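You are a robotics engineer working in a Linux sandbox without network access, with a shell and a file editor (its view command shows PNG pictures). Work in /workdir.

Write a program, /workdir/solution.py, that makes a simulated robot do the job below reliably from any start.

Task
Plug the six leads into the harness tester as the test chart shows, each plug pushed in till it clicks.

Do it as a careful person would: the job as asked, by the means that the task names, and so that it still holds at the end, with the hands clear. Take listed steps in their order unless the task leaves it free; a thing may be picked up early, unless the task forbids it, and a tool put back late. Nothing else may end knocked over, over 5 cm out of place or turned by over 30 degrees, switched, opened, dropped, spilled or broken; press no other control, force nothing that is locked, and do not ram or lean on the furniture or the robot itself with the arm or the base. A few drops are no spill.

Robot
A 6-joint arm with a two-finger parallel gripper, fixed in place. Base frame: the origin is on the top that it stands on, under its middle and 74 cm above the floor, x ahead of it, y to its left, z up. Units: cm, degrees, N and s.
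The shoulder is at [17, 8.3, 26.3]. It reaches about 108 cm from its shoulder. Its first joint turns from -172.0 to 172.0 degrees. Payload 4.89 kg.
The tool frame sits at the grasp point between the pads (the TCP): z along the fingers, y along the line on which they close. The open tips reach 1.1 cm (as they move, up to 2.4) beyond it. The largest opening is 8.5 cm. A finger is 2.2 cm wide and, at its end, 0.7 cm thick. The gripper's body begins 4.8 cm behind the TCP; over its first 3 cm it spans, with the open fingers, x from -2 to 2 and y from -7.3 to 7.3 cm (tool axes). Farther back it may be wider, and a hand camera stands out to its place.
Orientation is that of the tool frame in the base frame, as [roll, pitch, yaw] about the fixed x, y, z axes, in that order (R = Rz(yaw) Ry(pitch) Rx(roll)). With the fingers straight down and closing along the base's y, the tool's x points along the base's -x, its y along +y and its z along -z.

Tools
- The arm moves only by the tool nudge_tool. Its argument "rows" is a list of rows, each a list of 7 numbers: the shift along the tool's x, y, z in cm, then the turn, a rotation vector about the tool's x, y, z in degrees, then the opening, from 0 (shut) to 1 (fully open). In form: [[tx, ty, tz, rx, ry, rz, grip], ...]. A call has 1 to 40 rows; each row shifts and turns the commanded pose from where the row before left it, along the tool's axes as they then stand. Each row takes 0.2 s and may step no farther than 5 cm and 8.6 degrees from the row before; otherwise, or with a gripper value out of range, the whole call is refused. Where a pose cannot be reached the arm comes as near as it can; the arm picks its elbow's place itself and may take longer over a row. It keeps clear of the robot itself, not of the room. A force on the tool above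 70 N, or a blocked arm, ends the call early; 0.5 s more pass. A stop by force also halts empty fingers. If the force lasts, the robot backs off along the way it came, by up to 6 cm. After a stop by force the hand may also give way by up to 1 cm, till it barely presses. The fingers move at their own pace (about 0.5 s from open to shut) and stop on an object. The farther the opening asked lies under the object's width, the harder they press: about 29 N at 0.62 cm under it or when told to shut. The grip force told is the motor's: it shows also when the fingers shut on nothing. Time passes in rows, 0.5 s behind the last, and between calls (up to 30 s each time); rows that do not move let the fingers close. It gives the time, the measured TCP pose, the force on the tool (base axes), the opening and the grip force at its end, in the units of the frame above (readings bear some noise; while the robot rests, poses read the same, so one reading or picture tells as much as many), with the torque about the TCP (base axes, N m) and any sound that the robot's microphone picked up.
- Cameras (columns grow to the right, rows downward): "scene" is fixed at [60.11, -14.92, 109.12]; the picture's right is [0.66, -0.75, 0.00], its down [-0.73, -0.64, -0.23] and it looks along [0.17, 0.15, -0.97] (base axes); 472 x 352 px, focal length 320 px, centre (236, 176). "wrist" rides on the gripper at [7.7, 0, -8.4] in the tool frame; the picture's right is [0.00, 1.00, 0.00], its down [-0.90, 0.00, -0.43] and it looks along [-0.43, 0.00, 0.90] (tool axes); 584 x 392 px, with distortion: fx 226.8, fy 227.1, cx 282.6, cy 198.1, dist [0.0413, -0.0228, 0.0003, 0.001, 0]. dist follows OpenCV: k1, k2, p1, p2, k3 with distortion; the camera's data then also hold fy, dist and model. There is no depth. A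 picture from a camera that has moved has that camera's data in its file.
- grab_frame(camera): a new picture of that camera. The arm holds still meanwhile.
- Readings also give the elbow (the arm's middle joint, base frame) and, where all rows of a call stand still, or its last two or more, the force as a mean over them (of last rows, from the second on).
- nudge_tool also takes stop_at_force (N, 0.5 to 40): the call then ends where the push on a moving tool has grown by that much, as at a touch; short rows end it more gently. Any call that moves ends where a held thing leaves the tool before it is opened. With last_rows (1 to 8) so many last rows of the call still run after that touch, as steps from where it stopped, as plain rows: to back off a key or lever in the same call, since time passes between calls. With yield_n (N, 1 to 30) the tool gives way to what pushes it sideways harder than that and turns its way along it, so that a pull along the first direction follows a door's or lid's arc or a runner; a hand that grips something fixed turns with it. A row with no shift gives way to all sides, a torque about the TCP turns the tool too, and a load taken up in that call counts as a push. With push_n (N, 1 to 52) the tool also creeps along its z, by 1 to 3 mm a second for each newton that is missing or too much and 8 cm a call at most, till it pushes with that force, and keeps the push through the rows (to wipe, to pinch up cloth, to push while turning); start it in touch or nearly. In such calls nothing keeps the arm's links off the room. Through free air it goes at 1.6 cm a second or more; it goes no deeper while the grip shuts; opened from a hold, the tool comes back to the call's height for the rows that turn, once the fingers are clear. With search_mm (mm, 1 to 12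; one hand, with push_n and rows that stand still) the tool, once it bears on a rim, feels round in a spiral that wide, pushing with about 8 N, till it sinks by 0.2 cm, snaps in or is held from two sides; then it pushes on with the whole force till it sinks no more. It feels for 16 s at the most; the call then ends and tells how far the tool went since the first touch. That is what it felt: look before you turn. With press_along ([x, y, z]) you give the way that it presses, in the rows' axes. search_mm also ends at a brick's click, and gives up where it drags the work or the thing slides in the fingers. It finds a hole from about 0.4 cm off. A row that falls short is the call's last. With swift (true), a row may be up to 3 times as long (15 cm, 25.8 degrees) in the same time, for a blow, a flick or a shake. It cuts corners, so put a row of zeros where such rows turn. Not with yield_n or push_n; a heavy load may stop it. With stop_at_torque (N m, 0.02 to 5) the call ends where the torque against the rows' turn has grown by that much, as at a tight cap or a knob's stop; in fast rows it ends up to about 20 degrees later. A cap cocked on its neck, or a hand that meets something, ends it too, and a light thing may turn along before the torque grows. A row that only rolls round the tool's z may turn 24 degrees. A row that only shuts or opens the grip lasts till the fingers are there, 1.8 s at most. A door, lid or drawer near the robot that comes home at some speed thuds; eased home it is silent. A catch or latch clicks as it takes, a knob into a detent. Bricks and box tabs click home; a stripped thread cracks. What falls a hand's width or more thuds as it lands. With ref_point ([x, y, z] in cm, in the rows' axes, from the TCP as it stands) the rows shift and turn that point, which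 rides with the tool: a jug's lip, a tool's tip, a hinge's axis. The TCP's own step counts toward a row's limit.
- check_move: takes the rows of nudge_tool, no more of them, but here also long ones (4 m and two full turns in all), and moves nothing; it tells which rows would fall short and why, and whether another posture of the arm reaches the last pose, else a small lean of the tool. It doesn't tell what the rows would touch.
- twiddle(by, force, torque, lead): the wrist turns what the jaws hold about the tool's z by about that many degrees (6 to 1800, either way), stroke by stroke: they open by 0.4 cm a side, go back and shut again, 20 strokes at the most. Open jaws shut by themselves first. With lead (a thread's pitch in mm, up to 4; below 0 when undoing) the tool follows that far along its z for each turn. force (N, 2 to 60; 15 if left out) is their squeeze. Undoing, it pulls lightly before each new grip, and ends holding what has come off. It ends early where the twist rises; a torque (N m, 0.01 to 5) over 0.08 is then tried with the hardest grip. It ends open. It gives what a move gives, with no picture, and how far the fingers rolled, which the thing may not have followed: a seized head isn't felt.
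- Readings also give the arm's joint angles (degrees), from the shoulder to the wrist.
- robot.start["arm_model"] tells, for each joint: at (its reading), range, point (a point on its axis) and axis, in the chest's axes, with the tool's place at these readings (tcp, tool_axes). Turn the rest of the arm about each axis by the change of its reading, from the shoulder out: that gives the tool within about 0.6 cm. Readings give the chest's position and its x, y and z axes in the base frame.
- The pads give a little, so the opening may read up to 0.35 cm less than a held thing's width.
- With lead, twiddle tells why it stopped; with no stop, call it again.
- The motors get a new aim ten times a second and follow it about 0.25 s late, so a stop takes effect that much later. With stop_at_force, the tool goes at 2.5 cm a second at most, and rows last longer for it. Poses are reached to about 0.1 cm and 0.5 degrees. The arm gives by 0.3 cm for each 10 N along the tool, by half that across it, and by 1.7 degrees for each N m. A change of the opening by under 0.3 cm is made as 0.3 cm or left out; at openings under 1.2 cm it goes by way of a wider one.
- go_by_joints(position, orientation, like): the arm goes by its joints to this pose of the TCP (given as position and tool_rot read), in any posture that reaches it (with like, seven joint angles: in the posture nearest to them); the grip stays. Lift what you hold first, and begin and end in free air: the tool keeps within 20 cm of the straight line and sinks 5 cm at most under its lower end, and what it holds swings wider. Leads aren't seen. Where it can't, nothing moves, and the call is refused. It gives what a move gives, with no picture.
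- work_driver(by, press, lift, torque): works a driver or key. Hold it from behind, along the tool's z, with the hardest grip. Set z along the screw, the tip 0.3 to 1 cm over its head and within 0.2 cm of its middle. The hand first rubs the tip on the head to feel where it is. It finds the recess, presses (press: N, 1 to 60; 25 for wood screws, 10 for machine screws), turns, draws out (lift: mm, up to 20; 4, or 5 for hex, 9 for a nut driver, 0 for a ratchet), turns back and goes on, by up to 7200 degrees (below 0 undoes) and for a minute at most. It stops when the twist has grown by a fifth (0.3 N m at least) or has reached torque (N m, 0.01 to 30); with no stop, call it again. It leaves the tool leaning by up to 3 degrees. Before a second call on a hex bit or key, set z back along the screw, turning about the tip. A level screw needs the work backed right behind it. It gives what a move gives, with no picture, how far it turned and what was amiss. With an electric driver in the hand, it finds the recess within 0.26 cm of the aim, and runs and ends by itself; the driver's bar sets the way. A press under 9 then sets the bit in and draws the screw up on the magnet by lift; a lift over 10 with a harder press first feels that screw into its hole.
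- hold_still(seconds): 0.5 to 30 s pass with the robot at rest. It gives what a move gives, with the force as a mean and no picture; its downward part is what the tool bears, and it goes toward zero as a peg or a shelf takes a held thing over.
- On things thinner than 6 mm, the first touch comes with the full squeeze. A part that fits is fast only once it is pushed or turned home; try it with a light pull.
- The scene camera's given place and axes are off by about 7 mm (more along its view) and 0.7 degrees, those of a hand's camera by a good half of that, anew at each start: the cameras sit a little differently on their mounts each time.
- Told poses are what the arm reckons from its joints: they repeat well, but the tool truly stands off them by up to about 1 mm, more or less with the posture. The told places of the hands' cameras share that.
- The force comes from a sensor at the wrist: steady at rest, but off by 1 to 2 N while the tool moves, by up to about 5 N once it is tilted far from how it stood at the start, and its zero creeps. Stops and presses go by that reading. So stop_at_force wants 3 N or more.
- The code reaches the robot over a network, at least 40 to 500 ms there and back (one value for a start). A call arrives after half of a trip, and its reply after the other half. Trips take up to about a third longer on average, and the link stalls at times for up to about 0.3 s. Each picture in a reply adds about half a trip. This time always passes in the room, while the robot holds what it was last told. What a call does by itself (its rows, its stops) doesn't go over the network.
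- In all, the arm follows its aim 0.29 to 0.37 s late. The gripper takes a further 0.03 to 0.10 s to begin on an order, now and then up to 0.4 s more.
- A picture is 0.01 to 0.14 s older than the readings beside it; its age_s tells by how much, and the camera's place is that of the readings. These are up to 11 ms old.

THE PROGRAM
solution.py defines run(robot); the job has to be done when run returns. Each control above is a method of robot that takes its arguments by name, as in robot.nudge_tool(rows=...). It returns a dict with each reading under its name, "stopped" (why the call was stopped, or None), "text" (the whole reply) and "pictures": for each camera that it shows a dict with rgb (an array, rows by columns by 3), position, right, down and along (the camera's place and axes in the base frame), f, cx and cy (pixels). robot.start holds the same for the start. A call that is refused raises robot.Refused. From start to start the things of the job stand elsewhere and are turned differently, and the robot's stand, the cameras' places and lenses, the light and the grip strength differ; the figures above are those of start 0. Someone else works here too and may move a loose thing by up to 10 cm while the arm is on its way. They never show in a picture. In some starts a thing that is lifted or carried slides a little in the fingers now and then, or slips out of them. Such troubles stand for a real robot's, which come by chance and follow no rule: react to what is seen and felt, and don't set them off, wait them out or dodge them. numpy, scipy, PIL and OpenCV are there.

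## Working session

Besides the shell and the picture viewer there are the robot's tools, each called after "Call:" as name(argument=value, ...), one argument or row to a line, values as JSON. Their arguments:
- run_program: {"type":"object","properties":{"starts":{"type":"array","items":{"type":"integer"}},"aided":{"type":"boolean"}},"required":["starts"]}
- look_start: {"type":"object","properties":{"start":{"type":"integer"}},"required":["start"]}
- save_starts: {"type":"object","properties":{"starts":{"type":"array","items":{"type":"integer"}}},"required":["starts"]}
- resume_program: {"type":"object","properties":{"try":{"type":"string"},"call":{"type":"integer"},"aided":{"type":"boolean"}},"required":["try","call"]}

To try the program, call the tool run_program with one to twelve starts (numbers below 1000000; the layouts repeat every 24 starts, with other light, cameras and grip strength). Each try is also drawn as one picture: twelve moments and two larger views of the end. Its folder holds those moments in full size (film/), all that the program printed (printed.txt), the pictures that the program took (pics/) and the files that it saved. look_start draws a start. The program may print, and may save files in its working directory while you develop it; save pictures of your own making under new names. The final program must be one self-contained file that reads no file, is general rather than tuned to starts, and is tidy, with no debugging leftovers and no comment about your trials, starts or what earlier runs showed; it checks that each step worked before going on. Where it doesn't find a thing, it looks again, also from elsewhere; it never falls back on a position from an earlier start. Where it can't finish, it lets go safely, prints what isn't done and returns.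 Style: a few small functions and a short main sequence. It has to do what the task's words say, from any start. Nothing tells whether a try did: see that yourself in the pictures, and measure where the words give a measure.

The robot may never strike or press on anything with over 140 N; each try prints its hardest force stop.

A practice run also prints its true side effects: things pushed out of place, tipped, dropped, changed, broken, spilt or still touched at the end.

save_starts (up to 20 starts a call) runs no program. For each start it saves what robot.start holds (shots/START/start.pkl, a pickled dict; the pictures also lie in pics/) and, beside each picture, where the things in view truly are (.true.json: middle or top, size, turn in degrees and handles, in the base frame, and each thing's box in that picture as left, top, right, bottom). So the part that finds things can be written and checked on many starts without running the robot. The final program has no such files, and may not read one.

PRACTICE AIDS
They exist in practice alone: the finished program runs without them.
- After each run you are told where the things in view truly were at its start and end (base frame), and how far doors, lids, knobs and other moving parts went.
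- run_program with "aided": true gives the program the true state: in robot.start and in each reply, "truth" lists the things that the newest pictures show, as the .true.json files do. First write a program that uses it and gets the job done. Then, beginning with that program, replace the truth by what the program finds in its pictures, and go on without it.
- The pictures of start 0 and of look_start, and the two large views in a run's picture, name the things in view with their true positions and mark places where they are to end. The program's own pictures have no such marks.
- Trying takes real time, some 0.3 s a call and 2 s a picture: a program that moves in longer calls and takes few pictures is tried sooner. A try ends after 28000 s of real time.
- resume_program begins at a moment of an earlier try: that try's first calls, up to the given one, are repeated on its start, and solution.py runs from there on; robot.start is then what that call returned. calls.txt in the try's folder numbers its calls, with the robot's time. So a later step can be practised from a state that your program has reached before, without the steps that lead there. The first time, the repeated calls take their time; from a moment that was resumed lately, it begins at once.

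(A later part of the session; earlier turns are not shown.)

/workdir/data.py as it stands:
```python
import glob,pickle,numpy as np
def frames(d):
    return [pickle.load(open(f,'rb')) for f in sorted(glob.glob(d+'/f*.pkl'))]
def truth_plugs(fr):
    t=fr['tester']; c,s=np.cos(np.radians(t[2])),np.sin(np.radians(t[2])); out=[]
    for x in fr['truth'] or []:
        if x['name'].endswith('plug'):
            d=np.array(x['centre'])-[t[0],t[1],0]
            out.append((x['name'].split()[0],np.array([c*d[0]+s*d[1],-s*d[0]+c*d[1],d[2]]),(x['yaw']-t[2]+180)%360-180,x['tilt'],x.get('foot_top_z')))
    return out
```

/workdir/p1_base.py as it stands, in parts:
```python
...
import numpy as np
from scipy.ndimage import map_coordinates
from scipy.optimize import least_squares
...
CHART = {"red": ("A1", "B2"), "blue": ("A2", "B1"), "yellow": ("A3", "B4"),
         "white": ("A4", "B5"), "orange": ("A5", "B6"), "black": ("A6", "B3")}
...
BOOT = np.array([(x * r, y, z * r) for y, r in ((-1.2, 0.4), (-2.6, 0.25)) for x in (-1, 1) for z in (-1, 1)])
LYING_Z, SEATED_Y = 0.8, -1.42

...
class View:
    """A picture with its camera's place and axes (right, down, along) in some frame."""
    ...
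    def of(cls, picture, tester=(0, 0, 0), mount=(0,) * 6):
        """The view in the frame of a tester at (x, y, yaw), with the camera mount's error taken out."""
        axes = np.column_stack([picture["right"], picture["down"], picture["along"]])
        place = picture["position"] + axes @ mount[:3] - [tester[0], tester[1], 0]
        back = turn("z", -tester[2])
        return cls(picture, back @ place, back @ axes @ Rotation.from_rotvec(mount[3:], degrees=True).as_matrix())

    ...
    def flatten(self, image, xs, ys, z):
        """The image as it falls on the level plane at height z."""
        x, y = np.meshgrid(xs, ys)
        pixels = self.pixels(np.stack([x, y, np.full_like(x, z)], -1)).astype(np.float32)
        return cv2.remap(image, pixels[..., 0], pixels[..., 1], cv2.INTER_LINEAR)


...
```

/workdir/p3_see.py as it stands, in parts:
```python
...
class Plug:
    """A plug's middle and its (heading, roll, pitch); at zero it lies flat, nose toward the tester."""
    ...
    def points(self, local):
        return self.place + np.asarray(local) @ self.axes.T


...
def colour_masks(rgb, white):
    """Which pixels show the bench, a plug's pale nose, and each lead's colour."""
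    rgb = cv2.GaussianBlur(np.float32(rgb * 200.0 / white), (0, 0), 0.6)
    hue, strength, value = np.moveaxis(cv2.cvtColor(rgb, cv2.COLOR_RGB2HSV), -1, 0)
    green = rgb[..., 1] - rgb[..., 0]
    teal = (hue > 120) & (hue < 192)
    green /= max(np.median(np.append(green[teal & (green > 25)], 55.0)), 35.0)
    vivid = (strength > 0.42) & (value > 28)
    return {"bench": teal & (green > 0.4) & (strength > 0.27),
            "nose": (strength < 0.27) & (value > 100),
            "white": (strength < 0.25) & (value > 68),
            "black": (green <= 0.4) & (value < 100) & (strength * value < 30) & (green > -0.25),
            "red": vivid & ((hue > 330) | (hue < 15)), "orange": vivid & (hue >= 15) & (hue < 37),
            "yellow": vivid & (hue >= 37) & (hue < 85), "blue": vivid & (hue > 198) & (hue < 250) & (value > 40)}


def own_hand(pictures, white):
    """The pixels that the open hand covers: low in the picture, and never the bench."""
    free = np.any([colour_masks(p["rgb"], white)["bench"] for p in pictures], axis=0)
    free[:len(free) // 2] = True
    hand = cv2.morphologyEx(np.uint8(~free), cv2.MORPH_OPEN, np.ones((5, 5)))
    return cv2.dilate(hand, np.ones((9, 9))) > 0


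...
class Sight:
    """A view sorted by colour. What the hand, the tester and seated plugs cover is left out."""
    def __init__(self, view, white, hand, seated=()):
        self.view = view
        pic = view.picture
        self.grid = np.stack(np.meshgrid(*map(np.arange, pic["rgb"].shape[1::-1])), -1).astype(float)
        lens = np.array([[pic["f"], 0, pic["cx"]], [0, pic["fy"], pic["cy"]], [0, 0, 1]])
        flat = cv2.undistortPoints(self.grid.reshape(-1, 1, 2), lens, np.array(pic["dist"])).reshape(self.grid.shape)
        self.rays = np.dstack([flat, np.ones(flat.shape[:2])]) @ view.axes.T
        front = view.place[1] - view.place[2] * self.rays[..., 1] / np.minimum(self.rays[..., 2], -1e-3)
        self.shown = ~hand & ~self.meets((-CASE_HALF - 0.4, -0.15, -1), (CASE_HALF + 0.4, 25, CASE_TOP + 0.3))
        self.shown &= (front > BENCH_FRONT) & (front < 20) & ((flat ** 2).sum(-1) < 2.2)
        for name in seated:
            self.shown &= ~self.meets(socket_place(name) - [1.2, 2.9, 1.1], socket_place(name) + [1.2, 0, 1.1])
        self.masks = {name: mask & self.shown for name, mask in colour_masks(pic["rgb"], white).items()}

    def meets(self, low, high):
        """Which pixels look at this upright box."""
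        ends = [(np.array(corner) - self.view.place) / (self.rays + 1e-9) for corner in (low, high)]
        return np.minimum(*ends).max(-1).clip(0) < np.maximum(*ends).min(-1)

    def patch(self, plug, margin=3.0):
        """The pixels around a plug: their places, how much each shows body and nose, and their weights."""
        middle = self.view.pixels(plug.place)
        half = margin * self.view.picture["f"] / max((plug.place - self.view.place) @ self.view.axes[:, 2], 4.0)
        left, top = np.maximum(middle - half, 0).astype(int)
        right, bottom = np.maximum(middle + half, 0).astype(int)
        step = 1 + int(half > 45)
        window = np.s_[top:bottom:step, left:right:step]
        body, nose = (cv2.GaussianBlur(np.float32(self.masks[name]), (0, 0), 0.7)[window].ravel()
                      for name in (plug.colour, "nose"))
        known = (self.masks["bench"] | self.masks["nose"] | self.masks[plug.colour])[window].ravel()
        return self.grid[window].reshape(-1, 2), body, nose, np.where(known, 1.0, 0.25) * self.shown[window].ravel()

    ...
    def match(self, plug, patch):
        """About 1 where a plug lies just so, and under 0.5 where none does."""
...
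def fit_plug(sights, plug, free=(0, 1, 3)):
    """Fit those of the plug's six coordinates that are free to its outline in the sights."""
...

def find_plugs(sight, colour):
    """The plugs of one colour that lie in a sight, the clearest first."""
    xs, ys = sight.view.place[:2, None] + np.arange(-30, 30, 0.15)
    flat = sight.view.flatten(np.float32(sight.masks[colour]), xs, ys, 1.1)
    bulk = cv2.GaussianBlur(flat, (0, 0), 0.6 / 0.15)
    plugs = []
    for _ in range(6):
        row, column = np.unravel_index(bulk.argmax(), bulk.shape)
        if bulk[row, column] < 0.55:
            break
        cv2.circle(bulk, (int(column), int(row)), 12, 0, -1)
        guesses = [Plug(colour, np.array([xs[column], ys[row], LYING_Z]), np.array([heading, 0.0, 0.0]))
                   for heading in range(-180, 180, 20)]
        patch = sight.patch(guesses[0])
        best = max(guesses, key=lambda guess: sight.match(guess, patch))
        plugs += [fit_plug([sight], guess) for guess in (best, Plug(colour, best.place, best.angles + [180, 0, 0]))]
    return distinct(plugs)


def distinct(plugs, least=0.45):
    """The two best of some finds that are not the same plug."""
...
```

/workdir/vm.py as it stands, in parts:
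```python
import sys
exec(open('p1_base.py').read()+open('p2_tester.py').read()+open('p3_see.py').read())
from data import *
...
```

View /workdir/tmp/a.png

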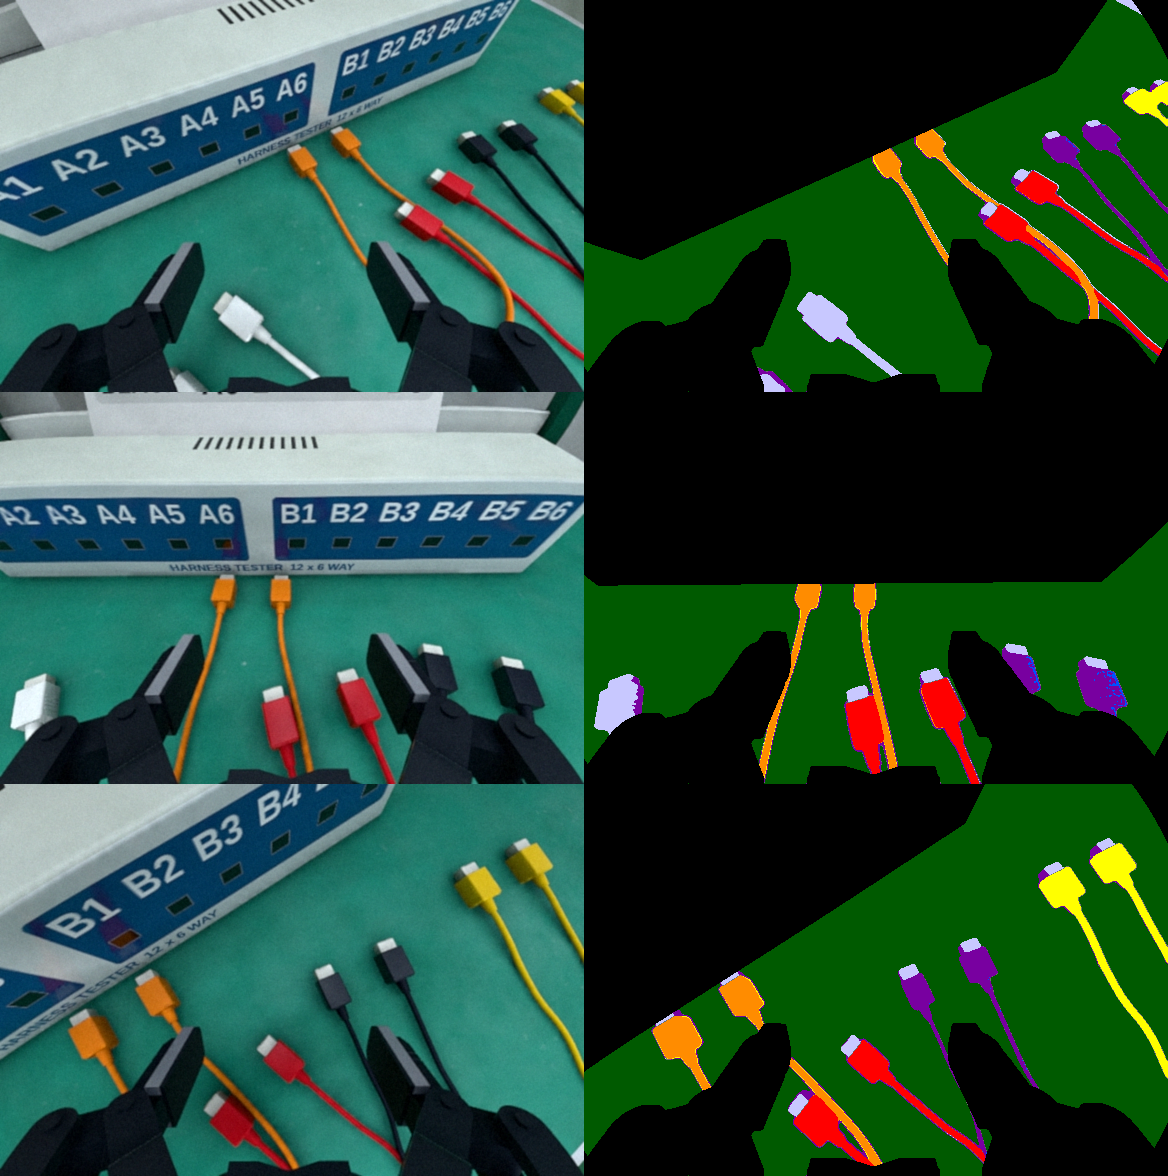

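```bash
cd /workdir; ls runs/009_start0 runs/009_start0/film runs/011_start21 | head -80; ls shots/0/pics; head -c 1500 shots/0/pics/*scene*.true.json; cat runs/009_start0/calls.txt | head -20
```

```text
runs/009_start0:
blue0.pkl
blue1.pkl
blue2.pkl
blue4.pkl
blueg.pkl
calls.txt
film
film.png
orange0.pkl
orange1.pkl
orange2.pkl
orange4.pkl
orangeg.pkl
pics
printed.txt
red0.pkl
red1.pkl
red2.pkl
red4.pkl
redg.pkl
solution.py
white0.pkl
white1.pkl
white2.pkl
white4.pkl
whiteg.pkl

runs/009_start0/film:
00_0s.png
01_6s.png
02_18s.png
03_24s.png
04_36s.png
05_44s.png
06_55s.png
07_61s.png
08_72s.png
09_77s.png
10_90s.png
11_95s.png

runs/011_start21:
calls.txt
f001.pkl
f002.pkl
f003.pkl
f004.pkl
f005.pkl
f006.pkl
f007.pkl
f008.pkl
f009.pkl
f010.pkl
f011.pkl
f012.pkl
f013.pkl
film
film.png
pics
printed.txt
solution.py
000_scene.json
000_scene.png
000_scene.true.json
000_wrist.json
000_wrist.png
000_wrist.true.json
{"time_s": 0.0, "things": [{"name": "red lead", "centre": [87.7, 4.2, 0.3], "corners": [[93.3, -2.1, 0.2], [85.5, 14.3, 0.8], [80.5, 11.7, 0.8], [90.1, -4.0, 0.2]], "top_z": 0.8, "box": [218, 140, 273, 166]}, {"name": "red plug", "centre": [79.6, 13.5, 0.8], "size": [1.9, 1.6, 4.6], "yaw": 27.0, "tilt": 90, "foot_top_z": [0.0, 1.6], "box": [205, 150, 219, 157]}, {"name": "red plug", "centre": [84.5, 16.2, 0.8], "size": [1.9, 1.6, 4.6], "yaw": 28.0, "tilt": 90, "foot_top_z": [0.0, 1.6], "box": [209, 135, 222, 143]}, {"name": "blue lead", "centre": [45.6, -8.7, 0.3], "corners": [[49.9, 0.7, 0.8], [44.4, 1.6, 0.8], [42.6, -16.3, 0.2], [46.5, -16.9, 0.2]], "top_z": 0.8, "box": [168, 243, 215, 297]}, {"name": "blue plug", "centre": [44.7, 3.7, 0.8], "size": [1.9, 1.6, 4.6], "yaw": -9.0, "tilt": 90, "foot_top_z": [0.0, 1.6], "box": [158, 242, 169, 255]}, {"name": "blue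 plug", "centre": [50.3, 2.8, 0.8], "size": [1.9, 1.6, 4.6], "yaw": -9.0, "tilt": 90, "foot_top_z": [0.0, 1.6], "box": [172, 231, 182, 244]}, {"name": "yellow lead", "centre": [100.0, -0.8, 0.3], "corners": [[106.7, 7.1, 0.8], [101.6, 9.5, 0.8], [94.6, -7.1, 0.2], [98.3, -9.3, 0.2]], "top_z": 0.8, "box": [261, 111, 297, 161]}, {"name": "yellow plug", "centre": [102.4, 11.4, 0.8], "size": [1.9, 1.6, 4.6], "yaw": -24.0, "tilt": 90, "foot_top_z": [0.0, 1.6], "box": [254, 105, 263, 117]}, {"name": "yellow plug", "centre": [107.5, 9.1, 0.8], "size": [1.9, 1.6, 4.6], "yaw": -24.0, "tilt": 90, "foot_top_z": [0.0, 1.6], "box"1 2.9 s nudge_tool
2 5.9 s nudge_tool
3 7.5 s nudge_tool
4 9.0 s nudge_tool
5 9.4 s grab_frame
6 11.9 s nudge_tool
7 13.5 s nudge_tool
8 14.7 s nudge_tool
9 15.2 s grab_frame
10 18.1 s nudge_tool
11 18.6 s grab_frame
12 22.2 s nudge_tool
13 22.6 s grab_frame
14 24.3 s nudge_tool
15 25.7 s nudge_tool
16 26.1 s grab_frame
17 28.8 s nudge_tool
18 30.2 s nudge_tool
19 31.6 s nudge_tool
20 32.1 s grab_frame
```

View /workdir/runs/009_start0/film.png

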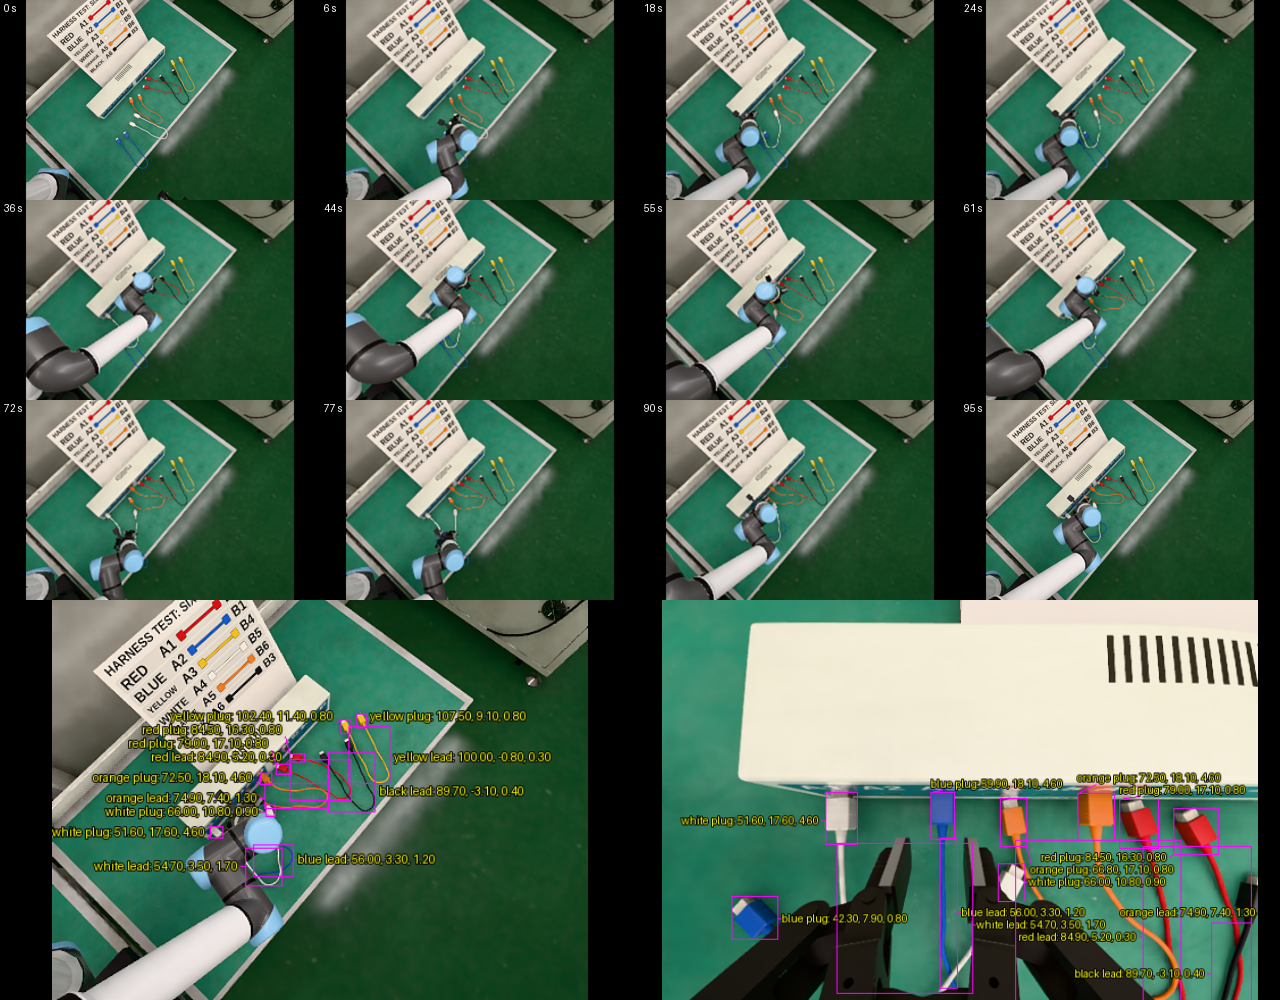

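```bash
cd /workdir; sed -n 1,200p runs/009_start0/solution.py | head -120
```

```text
import numpy as np, pickle, time
from scipy.spatial.transform import Rotation as Rot
def pose(r):
    return np.array(r['position'],float), Rot.from_euler('xyz', r['tool_rot'], degrees=True).as_matrix()
def toolR(yaw, tilt):
    f=np.array([np.cos(np.radians(yaw)),np.sin(np.radians(yaw)),0]); u=np.array([0,0,1.]); t=np.radians(tilt)
    z=f*np.sin(t)-u*np.cos(t); x=f*np.cos(t)+u*np.sin(t)
    return np.column_stack([x,np.cross(z,x),z])
def rows_to(p0,R0,p1,R1,g,step=4.5,turn=8.):
    rv=Rot.from_matrix(R0.T@R1).as_rotvec()
    n=max(1,int(np.ceil(max(np.linalg.norm(p1-p0)/step,np.degrees(np.linalg.norm(rv))/turn))))
    rows=[];R=R0
    for i in range(n):
        rows.append([*map(float,R.T@(p1-p0)/n),*map(float,np.degrees(rv)/n),g])
        R=R@Rot.from_rotvec(rv/n).as_matrix()
    return rows
class A:
    def __init__(s,robot): s.r=robot; s.last=robot.start; s.log=[]
    def go(s,p,R,g=1.,**k):
        p0,R0=pose(s.last); p=np.array(p,float)
        st={a:k.pop(a) for a in ('step','turn') if a in k}
        rows=rows_to(p0,R0,p,R,g,**st)
        for i in range(0,len(rows),40):
            t=time.time()
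            s.last=s.r.nudge_tool(rows=rows[i:i+40],**k)
        p1,R1=pose(s.last)
        print('go',np.round(p,2),'err',np.round(p1-p,2),np.round(np.degrees(Rot.from_matrix(R1@R.T).as_rotvec()),2),s.last['stopped'],list(s.last.get('pictures',{})),'F',s.last['wrist_force'],'g',s.last['grip_width'],s.last['grasp_force'],'t',s.last['clock'],s.last['joint angles'])
        return s.last
    def pic(s,name,cam='wrist'):
        r=s.r.grab_frame(camera=cam)
        pickle.dump((r,s.last),open(name+'.pkl','wb'))
        return r
def run(robot):
    a=A(robot)
    def tr(n,col):
        r=a.pic(n); print('   ',n,a.last['grip_width'],[(t['centre'],t.get('yaw'),t.get('tilt'),t['foot_top_z']) for t in r['truth'] if col+' plug' in t['name']])
    def brief(r): print('   ',r['position'],r['tool_rot'],r['wrist_force'],r['torque'],[l for l in r['text'].split('\n') if l.startswith(('heard','stopped','the tool went'))])
    a.go([60,-10,35],toolR(180,0))
    for col,c,yaw,su,T,droll,back in (('white',(57.2,4.3),14,-24.5,30,8,.6),('red',(79.6,13.5),27,3.5,5,10,3.5),('orange',(72,11.9),-28,-3.5,10,8,.8),('blue',(50.3,2.8),-9,-16.1,30,0,.6)):
        Q=Rot.from_euler('y',-droll,degrees=True).as_matrix()@toolR(90,T)
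        R=Rot.from_euler('z',yaw,degrees=True).as_matrix()@Q; f=np.array([-np.sin(np.radians(yaw)),np.cos(np.radians(yaw)),0])
        c=np.array([*c,0.]); low=2.4*R[:,2]-1.1*R[:,0]
        sd=np.cross(f,[0,0,1])
        p=c-back*f+[0,0,.2+1.9*abs(R[2,1])]-low
        p=p+sd*((c+[0,0,.8]-p)@R[:,1])/(sd@R[:,1])
        g=(2.7 if back<2 else 1.6)/8.5
        a.go(p+[0,0,9],R,g=g); a.go(p,R,g=g)
        a.last=robot.nudge_tool(rows=[[0,0,0,0,0,0,0]]); p,R=pose(a.last); tr(col+'g',col)
        off=R.T@(p-(c+[0,0,.8]+2.3*f))
        a.go(p+[0,0,7],R,g=0)
        R=Q
        s=np.array([76.08+su,19.445,4.65])
        a.go(s+[0,-4,1]+R@off,R,g=0); a.go(s+[0,-.6,0]+R@off,R,g=0); tr(col+'0',col)
        r=a.go(s+[0,1.5,0]+R@off,R,g=0,stop_at_force=5,step=.15); brief(r); tr(col+'1',col)
        r=a.go(s+[0,1.8,0]+R@off,R,g=0,stop_at_force=20,step=.1); brief(r); tr(col+'2',col)
        r=a.last=robot.nudge_tool(rows=[[0,0,0,0,0,0,3/8.5]])
        p,R=pose(r); a.go(p+[0,-3,6],R,g=3/8.5); tr(col+'4',col)
```

```bash
cd /workdir; python - <<'E'
s=open('p3_see.py').read()
s=s.replace('''"blue": vivid & (hue > 198) & (hue < 250) & (value > 40)}''','''"blue": vivid & (hue > 198) & (hue < 250) & (strength * value > 30)}''')
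s=s.replace('''        self.masks = {name: mask & self.shown for name, mask in colour_masks(pic["rgb"], white).items()}
''','''        self.masks = {name: mask & self.shown for name, mask in colour_masks(pic["rgb"], white).items()}
        self.masks.update(shown=self.shown, clutter=self.shown & ~self.masks["bench"])
        self.soft = {name: cv2.GaussianBlur(np.float32(mask), (0, 0), 0.7) for name, mask in self.masks.items()}

    def shows(self, name, points):
        """How much of a mask lies in line with each point."""
        pixels = self.view.pixels(points)
        return map_coordinates(self.soft[name], [pixels[..., 1], pixels[..., 0]], order=1)
''')
s=s.replace('''        body, nose = (cv2.GaussianBlur(np.float32(self.masks[name]), (0, 0), 0.7)[window].ravel()
                      for name in (plug.colour, "nose"))
''','''        body, nose = self.soft[plug.colour][window].ravel(), self.soft["nose"][window].ravel()
''')
s=s.replace('''sight.view.flatten(np.float32(sight.masks[colour]), xs, ys, 1.1)''','''sight.view.flatten(sight.soft[colour], xs, ys, 1.1)''')
s=s.replace('''def find_plugs(sight, colour):
    """The plugs of one colour that lie in a sight, the clearest first."""
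''','''def best_plug(sights, colour, place):
    """The plug lying near a place, whichever way it points."""
    guesses = [Plug(colour, np.array([*place[:2], LYING_Z]), np.array([heading, 0.0, 0.0]))
               for heading in range(-180, 180, 20)]
    patches = [sight.patch(guesses[0]) for sight in sights]
    best = max(guesses, key=lambda guess: sum(s.match(guess, p) for s, p in zip(sights, patches)))
    both = best, Plug(colour, best.place, best.angles + [180, 0, 0])
    return max((fit_plug(sights, guess) for guess in both), key=lambda plug: plug.match)


def find_plugs(sight, colour):
    """The plugs of one colour that lie in a sight, the clearest first."""
''')
a=s.index("        guesses = [Plug(colour, np.array([xs[column]"); b=s.index("    return distinct(plugs)")
s=s[:a]+"        plugs.append(best_plug([sight], colour, (xs[column], ys[row])))\n"+s[b:]
s+='''def trace_cable(sights, plug, length):
    """Points a centimetre apart on the cable behind a plug, each with its heading and how well it shows."""
    point = np.array([*plug.points([0, -2.2, 0])[:2], CABLE_Z])
    heading, bend, trail = plug.angles[0] + 180, 0.0, []
    for _ in range(length):
        bends = np.arange(-40.0, 41.0, 4.0)
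        ways = np.radians(heading + bends[:, None] * np.linspace(1, 1.4, 8))
        ahead = point + np.cumsum(0.25 * np.stack([-np.sin(ways), np.cos(ways), 0 * ways], -1), axis=1)
        seen = sum(s.shows(plug.colour, ahead) + 0.3 * s.shows("clutter", ahead) for s in sights)
        seen /= 1.3 * np.maximum(sum(s.shows("shown", ahead) for s in sights), 1)
        best = np.argmax(gaussian_filter1d(seen.mean(1), 1.5) - 0.002 * abs(bends - 0.6 * bend))
        point, bend = ahead[best, 3], bends[best]
        heading += bend
        trail.append((point, heading, seen[best, 2:5].mean()))
        if len(trail) > 4 and max(step[2] for step in trail[-5:]) < 0.35:
            break
    return trail


def clutter(sights, points):
    """The share of the points at which something may be: no sight shows bare bench through them."""
    bare = np.max([sight.shows("bench", points) for sight in sights], axis=0)
    return np.mean(np.max([sight.shows("clutter", points) for sight in sights], axis=0) * (1 - bare))


'''
open('p3_see.py','w').write(s)
s=open('p1_base.py').read()
s=s.replace("from scipy.ndimage import map_coordinates","from scipy.ndimage import gaussian_filter1d, map_coordinates")
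s=s.replace("LYING_Z, SEATED_Y = 0.8, -1.42","LYING_Z, SEATED_Y, CABLE_Z = 0.8, -1.42, 0.25")
open('p1_base.py','w').write(s)
E
cat > tt.py <<'E'
import sys,time,glob
exec(open('p1_base.py').read()+open('p2_tester.py').read()+open('p3_see.py').read())
from data import *
ims=[]
for d in sys.argv[1:]:
    fs=frames(d); T,M,W=fs[-1]['tester'],fs[-1]['mount'],fs[-1]['white']
    cl=[f for f in fs if f['reply']['grip_width']<4]
    hand=own_hand([f['pic'] for f in cl],W)
    row=[]
    for f in cl[:2]:
        s=Sight(View.of(f['pic'],T,M),W,hand); im=f['pic']['rgb'].copy()
        for c in CHART:
            for k,p in enumerate(find_plugs(s,c)):
                px=s.view.pixels(p.points([[0,0,0],[0,3,0]])).round().astype(int); cv2.line(im,tuple(px[0]),tuple(px[1]),(255,0,255),1)
                if k==0:
                  for q,h,g in trace_cable([s],p,30):
                    cv2.circle(im,tuple(s.view.pixels(q).round().astype(int)),1,(0,255,255) if g>.6 else (255,0,255),-1)
        row.append(im)
    ims.append(np.hstack(row))
cv2.imwrite('tmp/a.png',np.vstack(ims)[...,::-1])
E
OMP_NUM_THREADS=1 python tt.py runs/011_start4 runs/011_start9 runs/011_start10
```

```text
(no output)
```

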